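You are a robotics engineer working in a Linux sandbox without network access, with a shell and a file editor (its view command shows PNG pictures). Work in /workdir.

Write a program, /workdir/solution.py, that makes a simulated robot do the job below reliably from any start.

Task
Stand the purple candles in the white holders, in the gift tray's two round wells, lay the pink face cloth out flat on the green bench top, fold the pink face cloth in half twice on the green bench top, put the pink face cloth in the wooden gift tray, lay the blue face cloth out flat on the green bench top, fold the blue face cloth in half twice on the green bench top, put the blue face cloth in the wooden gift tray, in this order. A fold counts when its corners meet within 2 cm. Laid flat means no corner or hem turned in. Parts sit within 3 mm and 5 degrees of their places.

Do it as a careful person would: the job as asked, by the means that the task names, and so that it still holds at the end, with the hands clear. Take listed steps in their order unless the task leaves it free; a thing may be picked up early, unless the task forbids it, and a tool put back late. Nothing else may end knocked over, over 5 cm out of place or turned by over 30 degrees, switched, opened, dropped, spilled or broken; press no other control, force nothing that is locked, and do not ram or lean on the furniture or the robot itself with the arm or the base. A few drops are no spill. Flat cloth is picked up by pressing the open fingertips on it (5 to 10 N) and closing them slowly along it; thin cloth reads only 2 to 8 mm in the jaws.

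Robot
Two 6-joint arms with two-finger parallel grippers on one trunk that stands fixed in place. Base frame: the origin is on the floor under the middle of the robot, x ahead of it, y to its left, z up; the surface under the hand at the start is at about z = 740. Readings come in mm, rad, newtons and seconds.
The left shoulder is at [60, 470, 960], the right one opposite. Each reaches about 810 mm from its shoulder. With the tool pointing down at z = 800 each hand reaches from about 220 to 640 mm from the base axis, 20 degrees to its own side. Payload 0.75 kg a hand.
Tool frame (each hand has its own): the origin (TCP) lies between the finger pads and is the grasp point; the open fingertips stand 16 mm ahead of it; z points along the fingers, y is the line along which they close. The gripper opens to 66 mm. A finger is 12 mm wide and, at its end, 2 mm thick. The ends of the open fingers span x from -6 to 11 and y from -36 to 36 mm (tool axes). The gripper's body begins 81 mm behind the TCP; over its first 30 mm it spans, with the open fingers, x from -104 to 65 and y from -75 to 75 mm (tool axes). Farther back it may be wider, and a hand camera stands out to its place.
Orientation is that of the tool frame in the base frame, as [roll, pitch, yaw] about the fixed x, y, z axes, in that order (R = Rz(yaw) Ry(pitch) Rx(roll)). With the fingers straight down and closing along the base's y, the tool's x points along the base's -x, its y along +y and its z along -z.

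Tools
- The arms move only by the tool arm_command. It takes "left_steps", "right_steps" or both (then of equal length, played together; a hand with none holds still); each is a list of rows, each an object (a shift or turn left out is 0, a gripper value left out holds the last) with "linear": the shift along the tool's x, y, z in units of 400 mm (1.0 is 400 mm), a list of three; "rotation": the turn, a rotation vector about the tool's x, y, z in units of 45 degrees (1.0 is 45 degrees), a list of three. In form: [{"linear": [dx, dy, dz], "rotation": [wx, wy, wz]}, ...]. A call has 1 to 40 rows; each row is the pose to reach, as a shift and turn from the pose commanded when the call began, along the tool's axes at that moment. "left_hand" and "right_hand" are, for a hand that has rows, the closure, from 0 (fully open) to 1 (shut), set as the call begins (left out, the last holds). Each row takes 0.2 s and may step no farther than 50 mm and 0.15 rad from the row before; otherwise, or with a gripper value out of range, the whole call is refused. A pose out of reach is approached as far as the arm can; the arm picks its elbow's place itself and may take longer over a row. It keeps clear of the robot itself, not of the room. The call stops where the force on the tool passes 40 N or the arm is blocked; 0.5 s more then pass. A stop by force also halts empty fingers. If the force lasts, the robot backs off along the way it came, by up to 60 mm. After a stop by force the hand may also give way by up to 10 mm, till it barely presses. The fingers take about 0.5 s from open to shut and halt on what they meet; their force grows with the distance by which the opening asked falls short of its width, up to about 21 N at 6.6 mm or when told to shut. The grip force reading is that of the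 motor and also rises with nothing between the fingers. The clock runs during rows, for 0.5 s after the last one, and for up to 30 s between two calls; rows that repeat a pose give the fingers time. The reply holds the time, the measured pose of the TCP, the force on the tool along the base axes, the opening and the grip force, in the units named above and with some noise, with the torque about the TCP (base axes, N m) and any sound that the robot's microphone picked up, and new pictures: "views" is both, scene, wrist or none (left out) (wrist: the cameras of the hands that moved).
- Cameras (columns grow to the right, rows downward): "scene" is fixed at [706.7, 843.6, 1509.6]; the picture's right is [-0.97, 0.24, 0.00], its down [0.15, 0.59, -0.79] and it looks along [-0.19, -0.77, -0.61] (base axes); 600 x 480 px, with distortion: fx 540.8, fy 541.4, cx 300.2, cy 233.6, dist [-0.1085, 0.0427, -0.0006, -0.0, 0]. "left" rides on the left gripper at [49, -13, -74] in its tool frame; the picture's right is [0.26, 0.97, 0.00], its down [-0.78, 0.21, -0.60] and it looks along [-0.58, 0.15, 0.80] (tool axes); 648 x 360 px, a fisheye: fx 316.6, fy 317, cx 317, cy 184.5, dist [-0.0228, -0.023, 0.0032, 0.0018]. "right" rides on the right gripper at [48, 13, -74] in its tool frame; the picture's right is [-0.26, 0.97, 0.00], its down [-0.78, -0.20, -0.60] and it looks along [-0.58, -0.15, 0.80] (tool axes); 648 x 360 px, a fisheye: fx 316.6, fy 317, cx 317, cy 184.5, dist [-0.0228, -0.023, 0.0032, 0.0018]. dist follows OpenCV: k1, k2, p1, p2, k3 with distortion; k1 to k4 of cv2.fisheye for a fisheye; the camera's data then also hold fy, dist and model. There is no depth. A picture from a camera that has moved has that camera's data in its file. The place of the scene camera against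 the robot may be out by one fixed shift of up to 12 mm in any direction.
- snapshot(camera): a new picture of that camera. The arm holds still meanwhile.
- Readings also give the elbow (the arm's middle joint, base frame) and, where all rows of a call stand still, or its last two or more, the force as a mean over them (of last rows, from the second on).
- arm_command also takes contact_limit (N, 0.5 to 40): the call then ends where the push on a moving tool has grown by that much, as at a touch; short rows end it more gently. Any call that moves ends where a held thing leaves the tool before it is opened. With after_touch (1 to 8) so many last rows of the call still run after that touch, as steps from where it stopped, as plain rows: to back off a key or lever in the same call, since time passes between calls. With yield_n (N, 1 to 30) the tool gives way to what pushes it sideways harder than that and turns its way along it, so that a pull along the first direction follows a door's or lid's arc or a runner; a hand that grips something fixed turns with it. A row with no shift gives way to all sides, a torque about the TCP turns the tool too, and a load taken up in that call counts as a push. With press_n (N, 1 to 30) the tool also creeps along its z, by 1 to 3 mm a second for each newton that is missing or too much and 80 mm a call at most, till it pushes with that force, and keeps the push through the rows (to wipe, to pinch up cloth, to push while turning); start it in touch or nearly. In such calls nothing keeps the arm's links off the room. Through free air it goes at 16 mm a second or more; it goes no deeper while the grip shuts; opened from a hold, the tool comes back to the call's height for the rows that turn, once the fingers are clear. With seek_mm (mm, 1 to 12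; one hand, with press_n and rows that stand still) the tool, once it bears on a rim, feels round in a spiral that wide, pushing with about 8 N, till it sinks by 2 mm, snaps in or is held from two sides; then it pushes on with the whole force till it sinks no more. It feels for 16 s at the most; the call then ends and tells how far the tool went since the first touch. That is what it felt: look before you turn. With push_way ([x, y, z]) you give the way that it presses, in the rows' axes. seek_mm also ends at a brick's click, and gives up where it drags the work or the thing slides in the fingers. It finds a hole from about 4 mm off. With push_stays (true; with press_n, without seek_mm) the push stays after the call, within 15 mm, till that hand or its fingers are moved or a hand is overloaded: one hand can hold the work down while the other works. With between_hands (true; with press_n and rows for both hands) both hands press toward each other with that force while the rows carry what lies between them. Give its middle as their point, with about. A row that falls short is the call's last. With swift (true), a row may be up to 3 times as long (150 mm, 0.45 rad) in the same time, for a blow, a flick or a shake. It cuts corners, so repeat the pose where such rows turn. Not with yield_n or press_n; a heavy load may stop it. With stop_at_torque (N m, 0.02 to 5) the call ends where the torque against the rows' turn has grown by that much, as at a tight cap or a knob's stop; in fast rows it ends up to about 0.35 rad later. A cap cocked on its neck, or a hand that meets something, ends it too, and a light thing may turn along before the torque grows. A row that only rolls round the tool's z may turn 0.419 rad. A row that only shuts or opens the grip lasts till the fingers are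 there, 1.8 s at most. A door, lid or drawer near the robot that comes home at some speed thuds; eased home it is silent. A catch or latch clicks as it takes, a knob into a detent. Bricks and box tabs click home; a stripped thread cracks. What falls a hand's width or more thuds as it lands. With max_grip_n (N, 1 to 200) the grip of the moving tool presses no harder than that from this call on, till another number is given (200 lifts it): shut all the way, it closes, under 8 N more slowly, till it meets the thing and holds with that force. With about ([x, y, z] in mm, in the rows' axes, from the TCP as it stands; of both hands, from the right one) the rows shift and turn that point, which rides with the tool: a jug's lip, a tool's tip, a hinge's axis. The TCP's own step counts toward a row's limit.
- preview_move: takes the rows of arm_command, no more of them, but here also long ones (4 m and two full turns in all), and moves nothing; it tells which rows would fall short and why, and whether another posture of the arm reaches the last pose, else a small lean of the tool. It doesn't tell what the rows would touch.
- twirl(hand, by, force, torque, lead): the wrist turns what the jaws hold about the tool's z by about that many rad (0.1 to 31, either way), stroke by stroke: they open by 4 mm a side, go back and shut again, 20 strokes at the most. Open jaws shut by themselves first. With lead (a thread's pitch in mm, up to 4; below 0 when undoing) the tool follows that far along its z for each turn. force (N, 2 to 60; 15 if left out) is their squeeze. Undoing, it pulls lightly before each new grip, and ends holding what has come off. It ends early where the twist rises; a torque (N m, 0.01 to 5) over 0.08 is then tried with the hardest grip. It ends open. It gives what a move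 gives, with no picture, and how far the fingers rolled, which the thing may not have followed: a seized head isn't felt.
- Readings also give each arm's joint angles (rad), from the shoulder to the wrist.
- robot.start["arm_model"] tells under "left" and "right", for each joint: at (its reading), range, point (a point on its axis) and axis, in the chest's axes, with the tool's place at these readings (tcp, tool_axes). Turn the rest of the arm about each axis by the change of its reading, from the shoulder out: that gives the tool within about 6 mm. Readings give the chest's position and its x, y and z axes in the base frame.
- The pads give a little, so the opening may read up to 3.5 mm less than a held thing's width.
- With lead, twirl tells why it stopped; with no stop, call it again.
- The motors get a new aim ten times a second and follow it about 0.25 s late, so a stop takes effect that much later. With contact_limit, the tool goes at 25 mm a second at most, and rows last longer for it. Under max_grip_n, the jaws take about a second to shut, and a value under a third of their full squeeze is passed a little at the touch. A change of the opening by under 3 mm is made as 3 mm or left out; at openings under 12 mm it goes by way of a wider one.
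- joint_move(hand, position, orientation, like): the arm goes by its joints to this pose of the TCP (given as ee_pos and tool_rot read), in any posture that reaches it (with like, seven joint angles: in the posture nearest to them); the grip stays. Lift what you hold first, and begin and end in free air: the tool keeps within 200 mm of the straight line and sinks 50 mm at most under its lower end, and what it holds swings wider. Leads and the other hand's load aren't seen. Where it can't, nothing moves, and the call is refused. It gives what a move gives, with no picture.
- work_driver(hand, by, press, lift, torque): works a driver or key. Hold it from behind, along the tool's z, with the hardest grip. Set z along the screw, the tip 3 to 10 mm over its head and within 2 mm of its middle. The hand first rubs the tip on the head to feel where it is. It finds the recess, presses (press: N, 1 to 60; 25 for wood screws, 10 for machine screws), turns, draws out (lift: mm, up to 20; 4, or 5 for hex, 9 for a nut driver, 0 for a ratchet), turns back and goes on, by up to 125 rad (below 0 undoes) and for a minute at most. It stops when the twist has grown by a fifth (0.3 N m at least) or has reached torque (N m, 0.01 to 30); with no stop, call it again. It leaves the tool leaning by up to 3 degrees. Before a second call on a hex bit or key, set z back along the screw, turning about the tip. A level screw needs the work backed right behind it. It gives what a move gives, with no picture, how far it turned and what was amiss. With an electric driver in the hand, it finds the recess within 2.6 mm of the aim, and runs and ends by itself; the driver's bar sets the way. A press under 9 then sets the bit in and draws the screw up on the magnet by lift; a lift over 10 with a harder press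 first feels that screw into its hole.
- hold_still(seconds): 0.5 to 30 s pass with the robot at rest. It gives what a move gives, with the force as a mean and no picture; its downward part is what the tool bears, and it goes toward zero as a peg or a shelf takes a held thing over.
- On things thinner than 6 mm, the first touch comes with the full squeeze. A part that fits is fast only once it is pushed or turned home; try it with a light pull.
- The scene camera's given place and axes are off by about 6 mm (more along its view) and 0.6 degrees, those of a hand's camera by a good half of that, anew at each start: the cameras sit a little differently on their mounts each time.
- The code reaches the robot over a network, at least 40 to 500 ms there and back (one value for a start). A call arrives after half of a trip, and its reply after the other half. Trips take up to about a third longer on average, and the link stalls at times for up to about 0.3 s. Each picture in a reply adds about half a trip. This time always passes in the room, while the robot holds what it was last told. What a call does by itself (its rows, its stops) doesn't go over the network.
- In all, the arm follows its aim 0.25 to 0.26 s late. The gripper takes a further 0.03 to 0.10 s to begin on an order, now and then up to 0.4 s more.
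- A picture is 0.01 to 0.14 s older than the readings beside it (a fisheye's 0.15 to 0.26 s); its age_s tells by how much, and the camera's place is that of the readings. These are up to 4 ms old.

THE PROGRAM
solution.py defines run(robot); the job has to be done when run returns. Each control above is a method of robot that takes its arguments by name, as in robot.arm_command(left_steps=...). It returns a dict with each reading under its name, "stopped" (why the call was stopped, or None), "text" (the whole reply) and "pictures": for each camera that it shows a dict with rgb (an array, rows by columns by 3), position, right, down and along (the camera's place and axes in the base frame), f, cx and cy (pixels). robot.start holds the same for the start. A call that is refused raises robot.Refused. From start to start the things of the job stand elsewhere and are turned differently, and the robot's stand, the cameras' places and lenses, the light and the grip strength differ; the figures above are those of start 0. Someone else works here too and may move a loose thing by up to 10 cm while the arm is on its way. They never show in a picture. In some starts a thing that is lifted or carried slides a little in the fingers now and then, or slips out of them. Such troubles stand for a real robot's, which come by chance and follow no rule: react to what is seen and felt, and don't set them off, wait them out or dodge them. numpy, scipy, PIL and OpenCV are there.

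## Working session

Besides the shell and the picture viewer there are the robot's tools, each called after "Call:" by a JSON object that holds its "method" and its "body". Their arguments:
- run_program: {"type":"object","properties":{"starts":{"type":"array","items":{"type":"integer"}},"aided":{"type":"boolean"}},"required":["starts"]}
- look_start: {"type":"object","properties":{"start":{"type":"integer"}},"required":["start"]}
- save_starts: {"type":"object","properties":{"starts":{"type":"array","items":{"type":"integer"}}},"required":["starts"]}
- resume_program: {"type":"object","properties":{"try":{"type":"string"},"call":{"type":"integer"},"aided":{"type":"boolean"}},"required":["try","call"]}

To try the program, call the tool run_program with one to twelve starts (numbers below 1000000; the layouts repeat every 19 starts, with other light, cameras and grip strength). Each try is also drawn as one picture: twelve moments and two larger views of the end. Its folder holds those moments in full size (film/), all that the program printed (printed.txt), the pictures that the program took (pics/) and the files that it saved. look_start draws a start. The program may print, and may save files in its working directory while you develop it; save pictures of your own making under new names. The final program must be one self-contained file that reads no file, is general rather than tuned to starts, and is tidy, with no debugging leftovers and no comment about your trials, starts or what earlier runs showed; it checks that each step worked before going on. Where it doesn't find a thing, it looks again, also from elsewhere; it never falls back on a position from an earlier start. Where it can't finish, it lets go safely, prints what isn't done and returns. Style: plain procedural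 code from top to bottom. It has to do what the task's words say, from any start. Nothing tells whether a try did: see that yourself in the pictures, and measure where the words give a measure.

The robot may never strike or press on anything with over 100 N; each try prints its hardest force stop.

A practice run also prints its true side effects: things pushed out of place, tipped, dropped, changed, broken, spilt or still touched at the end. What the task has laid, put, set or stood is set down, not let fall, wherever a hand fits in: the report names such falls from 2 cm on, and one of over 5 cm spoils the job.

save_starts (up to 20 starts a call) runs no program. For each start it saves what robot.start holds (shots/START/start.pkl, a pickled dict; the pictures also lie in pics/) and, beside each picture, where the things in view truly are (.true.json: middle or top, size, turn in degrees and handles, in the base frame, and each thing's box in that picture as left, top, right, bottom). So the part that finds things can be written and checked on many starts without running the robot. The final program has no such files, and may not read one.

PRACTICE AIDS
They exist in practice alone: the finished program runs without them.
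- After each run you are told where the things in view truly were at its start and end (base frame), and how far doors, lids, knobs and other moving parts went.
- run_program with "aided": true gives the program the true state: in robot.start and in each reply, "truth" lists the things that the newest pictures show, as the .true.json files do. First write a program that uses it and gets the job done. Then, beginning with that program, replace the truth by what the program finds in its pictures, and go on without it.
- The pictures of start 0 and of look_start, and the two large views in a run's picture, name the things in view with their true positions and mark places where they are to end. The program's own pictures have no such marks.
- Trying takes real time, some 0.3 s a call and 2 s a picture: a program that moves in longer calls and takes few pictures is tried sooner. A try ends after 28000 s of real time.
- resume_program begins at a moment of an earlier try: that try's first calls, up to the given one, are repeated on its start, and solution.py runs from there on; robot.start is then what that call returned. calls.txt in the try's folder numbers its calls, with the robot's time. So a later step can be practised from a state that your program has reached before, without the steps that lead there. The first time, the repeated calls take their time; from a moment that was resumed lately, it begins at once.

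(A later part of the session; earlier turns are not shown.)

```bash
cd /workdir; ls; cat build.sh; wc -l src/* dev/*; cat src/p0_head.py src/p1_motion.py
```

```text
__pycache__
build.sh
dev
pics
runs
sheet.py
shots
solution.py
src
start0
tools_sheet.py
view
#!/bin/bash
# usage: build.sh [experiment.py]   (dev build with logging)
cd /workdir; cat src/p*.py $1 dev/wrap.py > solution.py; python3 -m py_compile solution.py && date
    40 src/p0_head.py
   181 src/p1_motion.py
   298 src/p2_vision.py
   273 src/p3_parts.py
    33 dev/e1.py
    13 dev/e2.py
     5 dev/e3.py
    76 dev/fit_tray.py
    40 dev/fit_views.py
    51 dev/geo.py
   118 dev/lib0.py
    42 dev/off.py
    16 dev/t1.py
     7 dev/t2.py
   661 dev/views.pkl
    65 dev/wrap.py
  1919 total
"""Pack the gift tray: stand the candles in their holders in the wells, then flatten, fold and pack both face cloths.

Lengths are in mm and angles in rad. A pose is [x, y, z, yaw, lean_x, lean_y]: the TCP, the turn about the vertical
(0: the fingers close along y and the camera looks along x) and the lean of the fingers away from straight down.
"""
import itertools

import cv2
import numpy as np
from scipy.optimize import least_squares
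from scipy.spatial.transform import Rotation

HANDS = ('left', 'right')
SIDE = {'left': 1.0, 'right': -1.0}
TABLE = 740.0
UP = np.array([0.0, 0.0, 1.0])
FINGERTIP = np.array([3.0, 0.0, 16.0])   # middle between the fingertips, tool frame
OPEN = 66.0
WRIST_TO_TCP = 200.0
REACH = 585.0                            # shoulder to wrist, with a reserve

TRAY_HALF = np.array([200.0, 90.0])      # tray frame: x from the wells' end to the far end, z from the bench top
TRAY_WALL, TRAY_HEIGHT, TRAY_FLOOR = 7.0, 34.0, 6.0
BLOCK_END, BLOCK_HEIGHT = -130.0, 24.0
WELLS, WELL_RADIUS = np.array([[-165.2, -41.6], [-165.2, 41.6]]), 25.3
PARTS = {'holder': {'radius': 24.3, 'height': 48.0, 'grip': 20.0},
         'candle': {'radius': 19.3, 'height': 62.0, 'grip': 13.0}}
HOLDER_BORE, HOLDER_FLOOR = 20.3, 4.0

HUES = {'pink': (-14, 30, 0.10), 'purple': (38, 85, 0.20), 'blue': (105, 165, 0.16),
        'green': (180, 255, 0.13), 'wood': (-85, -38, 0.12)}

rig = {}      # the robot and, for each hand, its readings and its calibration
world = {}    # what has been found on the bench


class GiveUp(Exception):
    """A step could not be finished."""


# ---------------------------------------------------------------- geometry

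def turn(vector):
    return Rotation.from_rotvec(vector).as_matrix()


def heading(angle):
    return np.array([np.cos(angle), np.sin(angle)])


def bearing(vector):
    return np.arctan2(vector[1], vector[0])


def wrap(angle):
    return (angle + np.pi) % (2 * np.pi) - np.pi


def length(vector):
    return np.linalg.norm(vector, axis=-1)


def unit(vector):
    return vector / (np.linalg.norm(vector, axis=-1, keepdims=True) + 1e-9)


def tool_axes(pose):
    return turn([pose[5], -pose[4], 0.0]) @ turn(UP * pose[3]) @ np.diag([-1.0, 1.0, -1.0])


def wrist_offset(hand, position, axes):
    return position - WRIST_TO_TCP * axes[:, 2] - rig[hand]['shoulder']


def in_reach(hand, pose):
    return length(wrist_offset(hand, pose[:3], tool_axes(pose))) <= REACH


def arm_bearing(hand, xy):
    return bearing(xy[:2] - rig[hand]['shoulder'][:2])


def pose_at(hand, tip, yaw, lean=(0.0, 0.0)):
    """The pose with the fingertips at tip; the yaw is taken within the wrist's range."""
    middle = arm_bearing(hand, np.asarray(tip, float))
    pose = np.r_[tip, middle + wrap(yaw - middle), lean]
    pose[:3] -= tool_axes(pose) @ FINGERTIP
    return pose


def needed_lean(hand, tip):
    """The least lean away from the shoulder that brings the fingertips to tip, or None."""
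    outward = heading(arm_bearing(hand, np.asarray(tip, float)))
    for angle in np.arange(0.0, 1.2, 0.035):
        if in_reach(hand, pose_at(hand, tip, bearing(outward), angle * outward)):
            return angle * outward
    return None


def tip_of(pose):
    return pose[:3] + tool_axes(pose) @ FINGERTIP


def shifted(pose, shift):
    return pose + np.r_[shift, 0.0, 0.0, 0.0]


# ---------------------------------------------------------------- readings and moves

def arm_plane(hand, position, axes):
    return turn(UP * bearing(wrist_offset(hand, position, axes)))


def update_pose(hand):
    """Turn a hand's readings into its true pose, by its calibration."""
    arm = rig[hand]
    axes = turn(arm_plane(hand, arm['read_at'], arm['read_axes']) @ arm['tilt']) @ arm['read_axes']
    lean = unit(axes[:2, 2]) * np.arccos(np.clip(-axes[2, 2], -1.0, 1.0))
    yaw = bearing(-(turn([-lean[1], lean[0], 0.0]) @ axes)[:, 0])
    middle = arm_bearing(hand, arm['read_at'])
    arm['axes'] = axes
    arm['pose'] = np.r_[arm['read_at'] + arm['shift'], middle + wrap(yaw - middle), lean]


def take_readings(reply):
    for hand in HANDS:
        if hand + '_ee_pos' in reply:
            arm = rig[hand]
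            arm['read_at'] = np.array(reply[hand + '_ee_pos'], float)
            arm['read_axes'] = Rotation.from_euler('xyz', reply[hand + '_tool_rot']).as_matrix()
            arm['width'] = reply[hand + '_width']
            update_pose(hand)
    return reply


def set_up(robot):
    rig.clear()
    world.clear()
    rig.update(robot=robot, scene_shift=np.zeros(3))
    for hand in HANDS:
        shoulder = np.add(robot.start['chest position'], robot.start['arm_model'][hand]['point'][1])
        rig[hand] = {'shoulder': shoulder, 'tilt': np.zeros(3), 'shift': np.zeros(3), 'mount': np.zeros(3)}
    take_readings(robot.hold_still(seconds=0.5))
    for hand in HANDS:
        rig[hand]['sent_axes'] = rig[hand]['read_axes']


def row_to(hand, pose):
    """The row that takes the hand from where it is read to be to a true pose."""
    arm = rig[hand]
    position, axes = pose[:3] - arm['shift'], tool_axes(pose)
    axes = turn(-arm_plane(hand, position, axes) @ arm['tilt']) @ axes
    sent = arm['sent_axes']
    rotation = Rotation.from_matrix(sent.T @ axes @ arm['read_axes'].T @ sent).as_rotvec()
    return {'linear': (sent.T @ (position - arm['read_at']) / 400.0).tolist(),
            'rotation': (rotation / (np.pi / 4)).tolist()}


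def send(rows, grip, options):
    """One arm_command; grip is the opening, for all hands that have rows or by hand."""
    for hand in rows:
        options[hand + '_steps'] = rows[hand]
        opening = grip.get(hand) if isinstance(grip, dict) else grip
        if opening is not None:
            options[hand + '_hand'] = float(np.clip(1.0 - opening / OPEN, 0.0, 1.0))
    reply = take_readings(rig['robot'].arm_command(**options))
    for hand in rows:
        arm = rig[hand]
        arm['sent_axes'] = arm['sent_axes'] @ turn(np.array(rows[hand][-1]['rotation']) * np.pi / 4)
        if Rotation.from_matrix(arm['sent_axes'].T @ arm['read_axes']).magnitude() > 0.1:
            arm['sent_axes'] = arm['read_axes']
    return reply


def move(paths, speed=220.0, grip=None, rest=0, views=None, **options):
    """Move hands together through lists of poses of equal length; speed (mm/s) may be given for each leg."""
    hands = list(paths)
    legs = np.array([[rig[hand]['pose']] + list(paths[hand]) for hand in hands]).transpose(1, 0, 2)
    speeds = np.broadcast_to(speed, len(legs) - 1)
    steps = []
    for start, end, leg_speed in zip(legs, legs[1:], speeds):
        swing = np.abs(end[:, 3] - start[:, 3]) + length(end[:, 4:] - start[:, 4:])
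        count = int(np.ceil(max(length(end[:, :3] - start[:, :3]).max() / (0.2 * leg_speed), swing.max() / 0.13, 1)))
        steps += [start + (end - start) * k / count for k in range(1, count + 1)]
    steps += [steps[-1]] * rest
    for first in range(0, len(steps), 40):
        part = steps[first:first + 40]
        rows = {hand: [row_to(hand, step[k]) for step in part] for k, hand in enumerate(hands)}
        last = {'views': views} if views and first + 40 >= len(steps) else {}
        reply = send(rows, grip, {**options, **last})
        if reply['stopped']:
            break
    return reply


def go(hand, *poses, **options):
    return move({hand: poses}, **options)


def stay(hands, rows=2, grip=None, **options):
    """Keep the commanded poses while the fingers move or the tool presses."""
    still = [{'linear': [0.0, 0.0, 0.0], 'rotation': [0.0, 0.0, 0.0]}] * rows
    return send({hand: still for hand in hands}, grip, options)


def raised(hand, height):
    """The hand's present pose with the fingertips at least this high over the bench."""
    pose = rig[hand]['pose']
    return shifted(pose, UP * max(0.0, TABLE + height - tip_of(pose)[2]))


def parking_pose(hand):
    return pose_at(hand, np.r_[rig[hand]['shoulder'][:2] + [185.0, -20.0 * SIDE[hand]], TABLE + 250.0], 0.0)


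def park(hands=HANDS, views=None):
    """Lift the hands and take them out of the scene camera's way."""
    hands = [hand for hand in hands if length(rig[hand]['pose'][:3] - parking_pose(hand)[:3]) > 30.0] or hands[:1]
    return move({hand: [raised(hand, 130.0), parking_pose(hand)] for hand in hands}, views=views)
```

```bash
cd /workdir; cat src/p2_vision.py
```

```text
# ---------------------------------------------------------------- pictures

def picture(camera, reply=None):
    """A camera's picture (from the reply, else a new one) with its calibrated place and its colour maps."""
    if reply is None or camera not in (reply.get('pictures') or {}):
        reply = rig['robot'].snapshot(camera=camera)
    pic = dict(reply['pictures'][camera])
    pic['axes'] = np.array([pic['right'], pic['down'], pic['along']], float)
    pic['position'] = np.array(pic['position'], float)
    if camera == 'scene':
        pic['position'] += rig['scene_shift']
    else:
        arm = rig[camera]
        change = arm['axes'] @ arm['read_axes'].T
        pic['position'] = arm['pose'][:3] + change @ (pic['position'] - arm['read_at']) + arm['axes'] @ arm['mount']
        pic['axes'] = pic['axes'] @ change.T
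    pic['log'] = np.log(cv2.GaussianBlur(np.asarray(pic['rgb'], np.float32), (0, 0), 0.8) + 8.0)
    red, blue = pic['log'][..., 0] - pic['log'][..., 1], pic['log'][..., 2] - pic['log'][..., 1]
    pic['hue'], pic['chroma'] = np.degrees(np.arctan2(blue, red)), np.hypot(red, blue)
    pic['greenness'] = -(red + blue) / 2
    dark = (pic['log'].max(axis=2) < np.log(46.0)).astype(np.uint8)
    pic['dark'] = cv2.morphologyEx(dark, cv2.MORPH_OPEN, np.ones((7, 7), np.uint8)) > 0
    return pic


def colour(pic, name):
    low, high, chroma = HUES[name]
    in_hue = (pic['hue'] - low) % 360 < high - low
    return (in_hue & (pic['chroma'] > chroma) & (pic['log'].max(axis=2) > np.log(36.0))).astype(np.float32)


def project(pic, points):
    x, y, z = np.moveaxis((points - pic['position']) @ pic['axes'].T, -1, 0)
    k = pic['dist']
    if pic['model'] == 'fisheye':
        radius = np.hypot(x, y) + 1e-9
        angle = np.arctan2(radius, z)
        scale = angle * np.polyval([k[3], k[2], k[1], k[0], 1.0], np.minimum(angle, 1.3) ** 2) / radius
        u, v = x * scale, y * scale
    else:
        x, y = x / np.maximum(z, 1.0), y / np.maximum(z, 1.0)
        square = x * x + y * y
        scale = np.polyval([k[4], k[1], k[0], 1.0], square)
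        u = x * scale + 2 * k[2] * x * y + k[3] * (square + 2 * x * x)
        v = y * scale + 2 * k[3] * x * y + k[2] * (square + 2 * y * y)
    return np.stack([pic['cx'] + pic['f'] * u, pic['cy'] + pic['fy'] * v], axis=-1)


def sample(image, pixels, outside=0.0):
    pixels = pixels.astype(np.float32)
    return cv2.remap(np.asarray(image, np.float32), pixels[..., 0], pixels[..., 1], cv2.INTER_LINEAR,
                     borderValue=outside)


def grid(low, high, step):
    """Points of a plan of the bench: the first index runs along x, the second along y."""
    return np.stack(np.meshgrid(np.arange(low[0], high[0], step), np.arange(low[1], high[1], step), indexing='ij'), -1)


def at_height(xy, height):
    xy = np.asarray(xy, float)
    return np.concatenate([xy, np.full(xy.shape[:-1] + (1,), TABLE + height)], axis=-1)


def plan_view(pic, image, points, height, outside=0.0):
    return sample(image, project(pic, at_height(points, height)), outside)


def biggest_patch(mask):
    count, labels, stats, _ = cv2.connectedComponentsWithStats(mask.astype(np.uint8))
    return labels == 1 + np.argmax(stats[1:, cv2.CC_STAT_AREA]) if count > 1 else np.zeros(mask.shape, bool)


# ---------------------------------------------------------------- fitting models to edges

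def line_edges(start, end, count):
    points = np.linspace(start, end, 2 * count + 1)[1::2]
    return np.stack([points, points + unit(np.subtract(end, start))], axis=1)


def circle_edges(middle, radius, count, arc=(0.0, 2 * np.pi)):
    angles = np.linspace(*arc, count, endpoint=False)[:, None] + [0.0, 0.03]
    return np.add(middle, radius * np.stack([np.cos(angles), np.sin(angles), 0 * angles], axis=-1))


def displaced(points, motion, pivot):
    return pivot + (points - pivot) @ turn(motion[:3]).T + motion[3:]


def fit_edges(pic, edges, pivot, spread, widths, motion=np.zeros(6), hidden=None):
    """The rigid motion (turn about pivot, shift) that lays a model's edges on the picture's, and how many then fit."""
    blind = cv2.dilate((pic['dark'] if hidden is None else pic['dark'] | hidden).astype(np.uint8), np.ones((7, 7)))
    index = np.arange(len(edges))
    for width in widths:
        pixels = project(pic, displaced(edges, motion, pivot))
        normals = unit(pixels[:, 1] - pixels[:, 0])[:, ::-1] * [-1.0, 1.0]
        offsets = np.arange(-width - 1.0, width + 1.1, 0.5)
        across = pixels[:, :1] + normals[:, None] * offsets[:, None]
        profile, offsets = np.exp(sample(pic['log'], across)), offsets[2:-2]
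        profile /= profile.mean(axis=(1, 2), keepdims=True)
        unseen = sample(blind, across, 1.0)[:, 2:-2] > 0
        contrast = length(profile[:, 4:] - profile[:, :-4]) * ~unseen
        best = np.clip((contrast * np.exp(-0.5 * (offsets / width) ** 2)).argmax(axis=1), 1, len(offsets) - 2)
        before, peak, after = (contrast[index, best + k] for k in (-1, 0, 1))
        found = (peak > 0.1) & (peak >= np.maximum(before, after)) & ~unseen[:, len(offsets) // 2]
        offset = offsets[best] + 0.25 * (before - after) / np.minimum(before - 2 * peak + after, -1e-6)
        targets, normals = (pixels[:, 0] + normals * offset[:, None])[found], normals[found]

        def misses(trial):
            gaps = ((project(pic, displaced(edges[found, 0], trial, pivot)) - targets) * normals).sum(axis=1)
            return np.r_[np.sign(gaps) * np.sqrt(2 * np.log1p((gaps / 0.7) ** 2)) * 0.5, trial / spread]

        result = least_squares(misses, motion, x_scale=spread, max_nfev=20)
        motion = result.x
    return motion, int((np.abs(result.fun[:-6]) < 0.6).sum())


# ---------------------------------------------------------------- the tray, the bench and the hands' calibration

def from_tray(points):
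    """Tray frame to base frame."""
    x, y, yaw = world['tray']
    return np.asarray(points, float) @ turn(UP * yaw).T + [x, y, TABLE]


def to_tray(points):
    x, y, yaw = world['tray']
    return (np.asarray(points, float) - [x, y, TABLE]) @ turn(UP * yaw)


def tray_outline(pic):
    """Samples of the tray's outline as this camera sees it, and the outward directions there (tray frame)."""
    eye = to_tray(pic['position'])
    edges, outward = [], []
    for axis, sign in itertools.product((0, 1), (-1, 1)):
        out = np.eye(3)[axis] * sign
        along = np.eye(3)[1 - axis] * TRAY_HALF[1 - axis]
        top = BLOCK_HEIGHT if (axis, sign) == (0, -1) else TRAY_HEIGHT
        middle = out * TRAY_HALF[axis] + UP * (0.0 if eye @ out > TRAY_HALF[axis] else top)
        edges.append(line_edges(middle - along, middle + along, 30 if axis else 18))
        outward += [out] * len(edges[-1])
    return np.concatenate(edges), np.array(outward)


def tray_edges(pic):
    (x, y), wall, top, block = TRAY_HALF, TRAY_WALL, TRAY_HEIGHT, BLOCK_HEIGHT
    edges = [tray_outline(pic)[0], line_edges([x - wall, wall - y, top], [x - wall, y - wall, top], 12),
             line_edges([BLOCK_END, wall - y, block], [BLOCK_END, y - wall, block], 14)]
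    for sign in (-1, 1):
        edges.append(line_edges([-x, sign * (y - wall), top], [x - wall, sign * (y - wall), top], 30))
        if sign * to_tray(pic['position'])[1] > y:
            edges.append(line_edges([-x, sign * y, top], [x, sign * y, top], 30))
    for well, filled in zip(WELLS, world['filled']):
        if not filled:
            edges.append(circle_edges(np.r_[well, block], WELL_RADIUS, 36))
    return from_tray(np.concatenate(edges))


def align_tray(pic, pivot, spread):
    """The motion of the tray's model that fits the picture: first by its colour against the bench, then by edges."""
    outline, outward = tray_outline(pic)
    woodness = colour(pic, 'wood') - colour(pic, 'green')
    random = np.random.default_rng(0)
    motion, scatter, fits = np.zeros(6), spread * 1.3, []
    for margin in (20.0, 16.0, 12.0, 9.0, 7.0, 5.0, 4.0, 3.0, 3.0, 2.0, 2.0, 2.0):
        probes = from_tray(np.array([outline[:, 0] - outward * margin, outline[:, 0] + outward * margin]))
        trials = motion + random.normal(size=(400, 6)) * scatter
        pixels = project(pic, np.array([displaced(probes, trial, pivot) for trial in trials]))
        smooth = cv2.GaussianBlur(woodness, (0, 0), 0.4 * margin)
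        scores = (sample(smooth, pixels[:, 0]) - sample(smooth, pixels[:, 1])).sum(axis=1)
        best = trials[np.argsort(0.5 * ((trials / spread) ** 2).sum(axis=1) - scores)[:25]]
        motion, scatter = best.mean(axis=0), 0.4 * scatter + 0.6 * best.std(axis=0)
    for start in [motion, *best[:4]]:
        fits.append(fit_edges(pic, tray_edges(pic), pivot, spread, (5, 3, 2, 2), start))
    return max(fits, key=lambda fit: fit[1])


def find_bench_and_tray(pic):
    """Find the green top and the tray on it in a scene picture; False if they don't show."""
    points = grid((100.0, -900.0), (1200.0, 900.0), 3.0)
    green = biggest_patch(cv2.morphologyEx((plan_view(pic, colour(pic, 'green'), points, 0.0) > 0.5).astype(np.uint8),
                                           cv2.MORPH_OPEN, np.ones((3, 3))))
    if green.sum() < 15000:
        return False
    world['bench'] = np.percentile(points[green], [0.1, 99.9], axis=0)
    wood = biggest_patch((plan_view(pic, colour(pic, 'wood'), points, TRAY_HEIGHT / 2) > 0.5) & on_bench(points, -10.0))
    if wood.sum() < 4000:
        return False
    middle, sides, angle = cv2.minAreaRect(points[wood].astype(np.float32))
    yaw = np.radians(angle) + (np.pi / 2 if sides[1] > sides[0] else 0.0)
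    fits = []
    for end in (0.0, np.pi):
        world['tray'] = np.r_[middle, wrap(yaw + end)]
        motion, count = align_tray(pic, at_height(middle, 0.0), np.array([0.004, 0.004, 0.03, 8.0, 8.0, 6.0]))
        fits.append((count, world['tray'] + motion[[3, 4, 2]], motion[5]))
    count, world['tray'], height = max(fits, key=lambda fit: fit[0])
    rig['scene_shift'][2] -= height
    dbg('tray', [f[0] for f in fits], world['tray'], height, world['bench'])
    return count > 70


def on_bench(xy, margin):
    low, high = world['bench']
    return np.all((xy > low + margin) & (xy < high - margin), axis=-1)


def calibrate_mount(hand, pic):
    """Correct the camera's place on the hand by where the tips of the open fingers show."""
    arm, step = rig[hand], 0.25
    outline = grid((-10.0, -8.0), (16.1, 12.1), step)
    x, y = outline[..., 0], outline[..., 1]
    finger = ((y > 0) & (x < 8.0 - 0.33 * y) & (y > -0.45 * (2.0 + x))).astype(np.float32)
    tips = []
    for sign in (-1, 1):
        window = (grid((-18.0, -16.0), (24.1, 20.1), step) + [0.0, OPEN / 2]) * [1, sign]
        points = np.concatenate([window, np.full(window.shape[:2] + (1,), FINGERTIP[2])], axis=-1)
        seen = sample(pic['log'].max(axis=2) < np.log(62.0), project(pic, arm['pose'][:3] + points @ arm['axes'].T))
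        _, quality, _, (column, row) = cv2.minMaxLoc(cv2.matchTemplate(seen, finger, cv2.TM_CCOEFF_NORMED))
        if quality < 0.8:
            return False
        tips.append([row * step - 8.0, sign * (OPEN / 2 + column * step - 8.0), FINGERTIP[2]])
    eye = arm['axes'].T @ (pic['position'] - arm['pose'][:3])
    scale = OPEN / (tips[1][1] - tips[0][1])
    arm['mount'] = arm['mount'] + UP * FINGERTIP[2] - (np.mean(tips, axis=0) - eye) * scale - eye
    return True


def correct_hand(hand, motion):
    """Take a motion of the tray's model about the TCP as an error of the hand's pose."""
    arm = rig[hand]
    arm['tilt'] = arm['tilt'] - arm_plane(hand, arm['read_at'], arm['read_axes']).T @ motion[:3]
    arm['shift'] = arm['shift'] - turn(-motion[:3]) @ motion[3:]
    update_pose(hand)


# ---------------------------------------------------------------- holders and candles

def ring_mean(image, inner, outer, step):
    reach = int(np.ceil(outer / step))
    radius = length(grid((-reach, -reach), (reach + 1, reach + 1), 1.0)) * step
    kernel = ((radius >= inner) & (radius <= outer)).astype(np.float32)
    return cv2.filter2D(image, -1, kernel / kernel.sum())


def part_scores(pic, kind, points, step, foot=0.0):
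    """For each point of a plan, how much the picture looks like an upright part standing there (0 to 1)."""
    radius, height = PARTS[kind]['radius'], PARTS[kind]['height']
    if kind == 'candle':
        top, middle, low = (plan_view(pic, colour(pic, 'purple'), points, foot + height * k) for k in (1.0, 0.65, 0.3))
        body = np.minimum.reduce([ring_mean(view, 0.0, radius - 2.0, step) for view in (top, middle, low)])
        return body - 0.4 * ring_mean(top, radius + 1.0, radius + 6.0, step)
    grey = ((pic['greenness'] < 0.12) & (pic['chroma'] < 0.33) & ~pic['dark']).astype(np.float32)
    grey, light = (plan_view(pic, image, points, foot + height) for image in (grey, pic['log'].min(axis=2)))
    rim = ring_mean(light, HOLDER_BORE + 0.5, radius - 0.5, step)
    contrast = np.minimum(rim - ring_mean(light, 13.0, HOLDER_BORE - 2.0, step),
                          rim - ring_mean(light, radius + 2.0, radius + 7.0, step))
    return ring_mean(grey, 0.0, radius, step) * np.tanh(np.maximum(contrast, 0.0) / 0.3)


def find_parts(pic, kind, low, high, step=2.0):
    """Places of up to two upright parts that stand on the bench within a rectangle, the clearest first."""
    points = grid(np.subtract(low, 35.0), np.add(high, 35.0), step)
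    in_tray = np.all(np.abs(to_tray(at_height(points, 0.0))[..., :2]) < TRAY_HALF + 8.0, axis=-1)
    inside = np.all((points >= low) & (points <= high), axis=-1) & on_bench(points, -15.0) & ~in_tray
    scores, places = part_scores(pic, kind, points, step) * inside, []
    while len(places) < 2 and scores.max() > 0.4:
        places.append(points.reshape(-1, 2)[scores.argmax()])
        dbg('quiet', kind, places[-1], scores.max())
        scores = scores * (length(points - places[-1]) > 36.0)
    return places


def part_edges(kind, top, axis, eye):
    """The edges of a part, seen from eye, whose top face has its middle at top."""
    radius, height = PARTS[kind]['radius'], PARTS[kind]['height']
    frame = turn(np.cross(UP, axis))
    view = frame.T @ (eye - top)
    facing, half = bearing(view), np.arccos(min(1.0, radius / length(view[:2])))
    if kind == 'holder':
        edges = [circle_edges(-0.5 * UP, radius - 0.2, 48), circle_edges(-0.7 * UP, HOLDER_BORE, 48)]
    else:
        edges = [circle_edges(-0.5 * UP, radius - 0.5, 72)]
    if half > 0.5:
        edges.append(circle_edges((2.5 - height) * UP, radius - 0.5, 16, (facing - 0.8 * half, facing + 0.8 * half)))
        for sign in (-1, 1):
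            side = np.r_[radius * heading(facing + sign * half), 0.0]
            edges.append(line_edges(side - 8.0 * UP, side + (6.0 - height) * UP, 8))
    return top + np.concatenate(edges) @ frame.T


def fit_part(pic, kind, top, axis, spread):
    """Refine the middle of a part's top face and its axis; also gives how many edge points fit."""
    for widths in ((10, 6, 4), (3, 2, 2)):
        motion, count = fit_edges(pic, part_edges(kind, top, axis, pic['position']), top, spread, widths)
        top, axis = top + motion[3:], turn(motion[:3]) @ axis
    return top, axis, count
```

```bash
cd /workdir; cat src/p3_parts.py; cat dev/wrap.py; cat dev/e3.py; cat dev/off.py; cat dev/t2.py; cat sheet.py
```

```text
# ---------------------------------------------------------------- getting to know the bench

def look_at_tray(hand, pose):
    """Calibrate a hand and its camera on the tray, seen from a pose; False if the tray doesn't fit the picture."""
    reply = go(hand, raised(hand, 130.0), pose, grip=OPEN, rest=2, views='wrist')
    calibrate_mount(hand, picture(hand, reply))
    motion, count = align_tray(picture(hand, reply), rig[hand]['pose'][:3], np.array([0.06, 0.06, 0.08, 12.0, 12.0, 5.0]))
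    dbg('look_at_tray', hand, count, np.degrees(motion[:3]), motion[3:], rig[hand]['mount'])
    if count < 80:
        return False
    correct_hand(hand, motion)
    return True


def tray_viewpoint(hand, attempt):
    if hand == 'right':
        tip = from_tray([-TRAY_HALF[0] + 10.0 * attempt, 0.0, 160.0 + 35.0 * attempt])
        return pose_at(hand, tip, world['tray'][2])
    outward = heading(arm_bearing(hand, world['tray']))
    poses = (pose_at(hand, at_height(world['tray'][:2] - back * outward, 190.0 + 35.0 * attempt),
                     bearing(outward), 0.45 * outward) for back in range(260, 900, 20))
    return next(pose for pose in poses if in_reach(hand, pose))


def survey():
    """Find the bench and the tray, and bring both hands and the scene camera into one frame."""
    world['filled'] = [None, None]
    if not any(find_bench_and_tray(picture('scene', park(views='scene'))) for _ in range(3)):
        raise GiveUp('the green bench or the tray is not in view')
    for hand in ('left', 'right'):
        if not any(look_at_tray(hand, tray_viewpoint(hand, attempt)) for attempt in range(3)):
            raise GiveUp('the %s camera does not find the tray' % hand)
        if hand == 'left':
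            park([hand])
    common = np.r_[(rig['left']['shift'] + rig['right']['shift'])[:2] / 2, 0.0]
    rig['scene_shift'] -= common
    world['tray'] -= common
    world['bench'] -= common[:2]
    for hand in HANDS:
        rig[hand]['shift'] -= common
        update_pose(hand)


# ---------------------------------------------------------------- holders and candles

def look_for_parts():
    """The loose holders and candles, and everything on the bench that a hand or a carried part must clear."""
    pic = picture('scene', park(views='scene'))
    world['parts'] = [(kind, place) for kind in PARTS for place in find_parts(pic, kind, *world['bench'])]
    points = grid(*world['bench'], 10.0)
    cloth = np.maximum(colour(pic, 'pink'), colour(pic, 'blue'))
    heaps = np.minimum(plan_view(pic, cloth, points, 5.0), plan_view(pic, cloth, points, 25.0)) > 0.5
    world['heaps'] = points[heaps & on_bench(points, 25.0)]
    dbg('parts', [(k, p) for k, p in world['parts']])


def obstacles(apart_from):
    """Rows of x, y, radius and height for what stands on the bench, but for the part at the given place."""
    rows = [[*place, PARTS[kind]['radius'], PARTS[kind]['height'] + 7.0]
            for kind, place in world['parts'] if length(place - apart_from) > 30.0]
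    rows += [[*place, 7.0, 50.0] for place in world['heaps']]
    rows += [[*place[:2], 2.0, TRAY_HEIGHT] for place in from_tray(at_height(
        grid(-TRAY_HALF, TRAY_HALF + 1.0, 20.0).reshape(-1, 2), 0.0))]
    rows += [[*from_tray(np.r_[well, 0.0])[:2], WELL_RADIUS, 56.0 if filled == 'holder' else 80.0]
             for well, filled in zip(WELLS, world['filled']) if filled]
    return np.array(rows)


def best_grasp(hand, place, others):
    """The yaw and the forward lean that reach a place with the most room for the fingers, and their cost."""
    best = (np.inf, 0.0, 0.0)
    for swing in np.arange(-1.6, 1.61, 0.2):
        yaw = arm_bearing(hand, place) + swing
        fingers = place + np.outer([-42.0, 42.0], heading(yaw + np.pi / 2))
        room = (length(fingers[:, None] - others[:, :2]) - others[:, 2]).min()
        for lean in np.arange(0.0, 0.95 if abs(swing) < 0.9 else 0.01, 0.05):
            if all(in_reach(hand, pose_at(hand, at_height(place, h), yaw, lean * heading(yaw))) for h in (25.0, 110.0)):
                cost = 0.05 * abs(swing) + (0.5 + lean if lean else 0.0) + max(0.0, 25.0 - room) / 25.0
                best = min(best, (cost, yaw, lean))
                break
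    return best


def holds(hand, kind):
    return abs(rig[hand]['width'] + 0.5 - 2 * PARTS[kind]['radius']) < 3.5


def see_held_part(hand, kind, pic, axis_spread):
    """Measure where the part sits in the fingers (tool frame)."""
    arm = rig[hand]
    spread = np.array([axis_spread, axis_spread, 1e-3, 3.0, 3.0, 3.0])
    top, axis, count = fit_part(pic, kind, arm['pose'][:3] + arm['axes'] @ arm['top'], arm['axes'] @ arm['axis'], spread)
    if count > 35:
        arm['top'], arm['axis'] = arm['axes'].T @ (top - arm['pose'][:3]), arm['axes'].T @ axis
    dbg('held', kind, count, arm['top'], np.degrees(arm['axis'][:2]), 'top', top, np.degrees(axis[:2]))


def pick_part(hand, kind, place, yaw, lean):
    """Close in on a part by the hand's camera, grip it near its top and lift it; False if it isn't held."""
    arm, part = rig[hand], PARTS[kind]

    def over(height):
        return pose_at(hand, at_height(place, height), yaw, lean * heading(yaw))

    go(hand, raised(hand, 115.0), over(115.0), grip=OPEN)
    for search in (45.0, 20.0, 20.0):
        pic = picture(hand, go(hand, over(92.0), speed=120.0, rest=2, views='wrist'))
        seen = find_parts(pic, kind, place - search, place + search, 1.0)
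        if not seen:
            return False
        top, _, count = fit_part(pic, kind, at_height(seen[0], part['height']), UP, np.array([0.01, 0.01, 1e-3, 4, 4, 3]))
        dbg('pick', hand, kind, 'expected', place, 'seen', seen[0], top, count)
        place = top[:2]
        if length(place - tip_of(arm['pose'])[:2]) < 10.0:
            break
    height = top[2] - TABLE
    if not in_reach(hand, shifted(over(height), UP * -30.0)) and length(arm['pose'][:2] - over(height)[:2]) > 15.0:
        return False
    go(hand, over(height + 14.0), speed=100.0)
    go(hand, over(height - part['grip']), speed=80.0)
    if length(tip_of(arm['pose']) - at_height(place, height - part['grip'])) > 2.5:
        go(hand, over(height - part['grip']))
    stay([hand], 3, grip=0.0)
    if not holds(hand, kind):
        stay([hand], 2, grip=OPEN)
        return False
    arm['top'] = arm['axes'].T @ (top - arm['pose'][:3]) * [1, 0, 1]
    arm['axis'] = unit(arm['axes'].T @ UP * [1, 0, 1])
    reply = go(hand, shifted(arm['pose'], UP * 32.0), speed=120.0, rest=1, views='wrist')
    if holds(hand, kind):
        see_held_part(hand, kind, picture(hand, reply), 0.03)
    return holds(hand, kind)


def pose_for_foot(hand, kind, foot, yaw):
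    """The pose that has the held part upright with the middle of its foot at a point."""
    arm = rig[hand]
    pose = pose_at(hand, foot, yaw)
    axis = tool_axes(pose) @ arm['axis']
    pose[4:] = unit(axis[:2]) * np.arccos(min(1.0, axis[2]))
    pose[:3] = foot - tool_axes(pose) @ (arm['top'] - PARTS[kind]['height'] * arm['axis'])
    return pose


def foot_of(hand, kind):
    arm = rig[hand]
    return arm['pose'][:3] + arm['axes'] @ (arm['top'] - PARTS[kind]['height'] * arm['axis'])


def carry_part(hand, kind, goal, yaw):
    """Carry the held part over what lies in its way to a point."""
    start = foot_of(hand, kind)
    others = obstacles(start[:2])
    gaps = length(np.linspace(start[:2], goal[:2], 30)[:, None] - others[:, :2]).min(axis=0) - others[:, 2]
    height = max(others[gaps < 55.0, 3].max(initial=0.0) + 16.0, 25.0, goal[2] - TABLE)
    go(hand, pose_for_foot(hand, kind, at_height(start[:2], height), rig[hand]['pose'][3]), speed=120.0)
    if holds(hand, kind):
        go(hand, pose_for_foot(hand, kind, at_height(goal[:2], height), yaw), speed=160.0)
    return holds(hand, kind)


def let_go_of_part(hand, kind):
    stay([hand], 2, grip=2 * PARTS[kind]['radius'] + 14.0)
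    return go(hand, shifted(rig[hand]['pose'], UP * 55.0), speed=120.0, rest=1, views='wrist')


def set_part_down(hand, kind, place, yaw):
    if carry_part(hand, kind, at_height(place, 25.0), yaw):
        go(hand, pose_for_foot(hand, kind, at_height(place, 10.0), yaw), speed=100.0)
        go(hand, pose_for_foot(hand, kind, at_height(place, -9.0), yaw), speed=20.0, contact_limit=7.0)
        let_go_of_part(hand, kind)


def free_place(hand, origin, lean):
    """A place with room around it that this hand reaches at its lean, and the right hand upright."""
    others, best = obstacles(origin), (-np.inf, None)
    for place in grid(*world['bench'], 15.0).reshape(-1, 2):
        yaw = arm_bearing(hand, place)
        if (on_bench(place, 55.0) and in_reach('right', pose_at('right', at_height(place, 160.0), 0.0))
                and in_reach(hand, pose_at(hand, at_height(place, 130.0), yaw, lean * heading(yaw)))):
            room = (length(place - others[:, :2]) - others[:, 2]).min()
            best = max(best, (min(room, 75.0) - 0.02 * length(place - origin), place), key=lambda entry: entry[0])
    return best[1] if best[0] > 32.0 else None


def hidden_by_parts(pic, hand, kind):
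    """The pixels covered by the held part and by what stands in the wells."""
    cylinders = [(foot_of(hand, kind), PARTS[kind]['radius'], PARTS[kind]['height'])] if kind else []
    cylinders += [(from_tray(np.r_[well, BLOCK_HEIGHT]), WELL_RADIUS, 32.0 if filled == 'holder' else 52.0)
                  for well, filled in zip(WELLS, world['filled']) if filled]
    mask = np.zeros(pic['dark'].shape, np.uint8)
    for foot, radius, height in cylinders:
        rings = np.concatenate([circle_edges(foot + UP * z, radius + 1.0, 24)[:, 0] for z in (0.0, height)])
        cv2.fillConvexPoly(mask, cv2.convexHull(project(pic, rings).astype(np.int32)), 1)
    return mask > 0


def sight_on_tray(hand, pic, kind):
    """Correct the hand's pose by the tray's edges in its picture; False if they aren't where they were."""
    spread = np.array([0.01, 0.01, 0.015, 3.0, 3.0, 2.5])
    hidden = hidden_by_parts(pic, hand, kind)
    fits = [fit_edges(pic, tray_edges(pic), rig[hand]['pose'][:3], spread, widths, hidden=hidden)
            for widths in ((4, 3, 2), (9, 6, 3, 2))]
    motion, count = max(fits, key=lambda fit: fit[1])
    dbg('sight', [f[1] for f in fits], np.degrees(motion[:3]), motion[3:])
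    if count >= 30:
        correct_hand(hand, motion)
    return count >= 30


def seat_part(hand, kind, well):
    """Lower the held part into a well, or into the holder in it, till it stands on the floor there."""
    floor = TRAY_FLOOR if kind == 'holder' else TRAY_FLOOR + HOLDER_FLOOR
    rim = BLOCK_HEIGHT if kind == 'holder' else TRAY_FLOOR + PARTS['holder']['height']
    mouth, yaw = from_tray(np.r_[well, rim]), world['tray'][2]
    if not carry_part(hand, kind, mouth + UP * 20.0, yaw):
        return False
    for attempt in range(4):
        for gap in (14.0, 7.0):
            reply = go(hand, pose_for_foot(hand, kind, mouth + UP * gap, yaw), speed=80.0, rest=2, views='wrist')
            if not holds(hand, kind):
                return False
            see_held_part(hand, kind, picture(hand, reply), 0.01)
            sight_on_tray(hand, picture(hand, reply), kind)
            dbg('foot', foot_of(hand, kind) - mouth)
        for _ in range(4):
            go(hand, pose_for_foot(hand, kind, mouth + UP * 3.0, yaw))
            dbg('foot', foot_of(hand, kind) - mouth)
            if length((foot_of(hand, kind) - mouth)[:2]) < 1.0:
                break
        reply = stay([hand], 3, press_n=6.0, seek_mm=4.0 + attempt)
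        dbg('seek', reply['text'].split('\n')[-1], foot_of(hand, kind) - mouth)
        if foot_of(hand, kind)[2] < TABLE + floor + 7.0:
            return True
        go(hand, shifted(rig[hand]['pose'], UP * (mouth[2] + 18.0 - foot_of(hand, kind)[2])), speed=80.0)
    return False


def stand_part(kind, index):
    """Bring a holder into a well, or a candle into the holder there."""
    for _ in range(8):
        look_for_parts()
        places = [place for name, place in world['parts'] if name == kind]
        if not places:
            continue
        grasps = [(best_grasp(hand, place, obstacles(place)), hand, place) for hand in HANDS for place in places]
        (_, yaw, lean), hand, place = min(grasps, key=lambda entry: entry[0][0] + 0.5 * (entry[1] == 'left')
                                          + 1e-4 * length(entry[2] - world['tray'][:2]))
        direct = hand == 'right' and lean == 0.0
        if not direct:
            lean = max(lean, 0.25)
            stop = free_place(hand, place, lean)
        dbg('stand', kind, index, hand, place, yaw, lean)
        if not pick_part(hand, kind, place, yaw, lean):
            continue
        if not direct:
            set_part_down(hand, kind, stop, arm_bearing(hand, stop))
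        elif seat_part(hand, kind, WELLS[index]):
            world['filled'][index] = kind
            let_go_of_part(hand, kind)
            return
        elif holds(hand, kind):
            set_part_down(hand, kind, place, yaw)
    raise GiveUp('a %s could not be stood in its place' % kind)


def stand_candles():
    far_first = np.argsort([from_tray(np.r_[well, 0.0])[1] for well in WELLS])
    for kind in ('holder', 'candle'):
        for index in far_first:
            stand_part(kind, index)




# ======== development only ========
import json as _json, time as _time, traceback as _tb, pickle as _pk
_N = [0]; _T0 = [0]; TRUTH = {}; _CLK = [0]
np.set_printoptions(precision=1, suppress=True, linewidth=200)


def dbg(*a):
    txt = ' '.join(('%.2f' % x) if isinstance(x, float) else str(x) for x in a)
    with open('dbg.txt', 'a') as f:
        f.write('[%d %.0fs] %s\n' % (_N[0] - 1, _CLK[0], txt))


def dump(name, **k):
    with open('d%03d_%s.pkl' % (_N[0] - 1, name), 'wb') as f:
        _pk.dump(k, f)


def _plain(v):
    if isinstance(v, dict): return {k: _plain(x) for k, x in v.items() if k != 'robot'}
    if isinstance(v, (list, tuple)): return [_plain(x) for x in v]
    return v.tolist() if hasattr(v, 'tolist') else v


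def _log(name, kw, r):
    e = {k: v for k, v in r.items() if k not in ('pictures', 'text', 'arm_model')}
    e['call'] = name; e['real'] = _time.time() - _T0[0]
    e['kw'] = {k: (len(v) if k.endswith('steps') else v) for k, v in kw.items()}
    e['pics'] = {c: {k: v for k, v in p.items() if k != 'rgb'} for c, p in (r.get('pictures') or {}).items()}
    if e['pics']:
        e['rig'] = rig; e['world'] = {k: v for k, v in world.items() if k != 'heaps'}
    for c, p in (r.get('pictures') or {}).items():
        cv2.imwrite('n%03d_%s.png' % (_N[0], c), np.ascontiguousarray(p['rgb'][:, :, ::-1]))
    for t in r.get('truth') or []:
        if 'cloth' in t['name']: TRUTH[t['name'].split()[0]] = t
    with open('log.jsonl', 'a') as f:
        f.write(_json.dumps(_plain(e)) + '\n')
    _N[0] += 1; _CLK[0] = r.get('clock', _CLK[0])
    if r.get('stopped'): dbg('STOPPED', r['stopped'][:110])
    if 'sound' in r.get('text', ''): dbg('SOUND', [l for l in r['text'].split('\n') if 'sound' in l])


class _Proxy:
    def __init__(self, robot):
        self._r = robot; self.start = robot.start; self.Refused = robot.Refused
        _T0[0] = _time.time(); _log('start', {}, robot.start)

    def __getattr__(self, name):
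        def call(**kw):
            r = getattr(self._r, name)(**kw)
            _log(name, kw, r)
            return r
        return call


_run = run


def run(robot):
    try:
        _run(_Proxy(robot))
    except Exception:
        dbg(_tb.format_exc()); print(_tb.format_exc()[-700:])
    print('real %.0f s' % (_time.time() - _T0[0]))
def run(robot):
    set_up(robot)
    survey()
    stand_candles()
    park(views='scene')
"""offline helpers: load the program's parts with a fake robot"""
import sys, json, pickle, glob, numpy as np, cv2
np.set_printoptions(precision=2, suppress=True, linewidth=160)
NS = {}
VERBOSE = [False]
def dbg(*a, **k):
    if VERBOSE[0]: print(*a)
NS['dbg'] = dbg; NS['dump'] = lambda *a, **k: None
for f in sorted(glob.glob('/workdir/src/p*.py')):
    exec(compile(open(f).read(), f, 'exec'), NS)
globals().update({k: v for k, v in NS.items() if not k.startswith('__')})
class Fake:
    def __init__(s, start): s.start = start
    def hold_still(s, seconds): return s.start
def start_of(s):
    return pickle.load(open(f'/workdir/shots/{s % 19}/start.pkl', 'rb'))
def truth_of(s):
    T = {}
    for c in ('scene', 'left', 'right'):
        for t in json.load(open(f'/workdir/shots/{s % 19}/pics/000_{c}.true.json'))['things']:
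            t.pop('box', None)
            if t not in T.setdefault(t['name'], []): T[t['name']].append(t)
    return T
def load(run):
    return [json.loads(l) for l in open(f'{run}/log.jsonl')]
def reply_of(run, L, n):
    r = dict(L[n]); r['pictures'] = {}
    for cam, d in r['pics'].items():
        c = {k: (np.array(v) if isinstance(v, list) else v) for k, v in d.items()}
        c['rgb'] = cv2.imread(f'{run}/n{n:03d}_{cam}.png')[:, :, ::-1].copy()
        r['pictures'][cam] = c
    return r
def draw(pic, pts, col=(0, 0, 255), im=None, k=1):
    im = cv2.resize(pic['rgb'][:, :, ::-1].copy(), None, fx=k, fy=k, interpolation=cv2.INTER_CUBIC) if im is None else im
    for p in project(pic, np.asarray(pts).reshape(-1, 3)):
        cv2.circle(im, (int(round((p[0] + .5) * k - .5)), int(round((p[1] + .5) * k - .5))), 1, col, -1)
    return im
def tile(ims, cols, out='/workdir/view/a.png'):
    h, w = max(i.shape[0] for i in ims), max(i.shape[1] for i in ims)
    ims = [np.pad(i, ((0, h - i.shape[0]), (0, w - i.shape[1]), (0, 0))) for i in ims]
    while len(ims) % cols: ims.append(ims[0] * 0)
    cv2.imwrite(out, np.vstack([np.hstack(ims[k:k + cols]) for k in range(0, len(ims), cols)]))
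from off import *
run=sys.argv[1]; L=load(run); a,b=int(sys.argv[2]),int(sys.argv[3])
for n in range(a,b):
    e=L[n]; T=e.get('truth') or []
    if 'right_ee_pos' not in e: continue
    o=[(t['name'][:6],t['centre'],t['tilt']) if 'votive' in t['name'] else (t['centre'][:2],t['yaw']) for t in T if 'centre' in t and ('votive' in t['name'] and t['centre'][1]<-140 or 'tray' in t['name'])]
    print(n,e['clock'],{k:v for k,v in e['kw'].items() if k!='views'},e['right_ee_pos'],e['right_wrist_force'],e['right_width'],str(o).replace('.0',''))
import sys, cv2, numpy as np
def sheet(files, out, cols=3, w=648):
    ims=[]
    for f in files:
        im=cv2.imread(f)
        im=cv2.resize(im,(w,int(im.shape[0]*w/im.shape[1])),interpolation=cv2.INTER_CUBIC if w>im.shape[1] else cv2.INTER_AREA)
        cv2.putText(im,f.split('/')[-1][:-4],(5,18),0,0.55,(0,255,255),1,cv2.LINE_AA)
        ims.append(im)
    rows=[]
    for k in range(0,len(ims),cols):
        r=ims[k:k+cols]; h=max(i.shape[0] for i in r)
        r=[np.vstack([i,np.zeros((h-i.shape[0],w,3),np.uint8)]) for i in r]
        while len(r)<cols: r.append(np.zeros((h,w,3),np.uint8))
        rows.append(np.hstack(r))
    cv2.imwrite(out,np.vstack(rows))
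if __name__=='__main__':
    sheet(sys.argv[4:],sys.argv[1],int(sys.argv[2]),int(sys.argv[3]))
```

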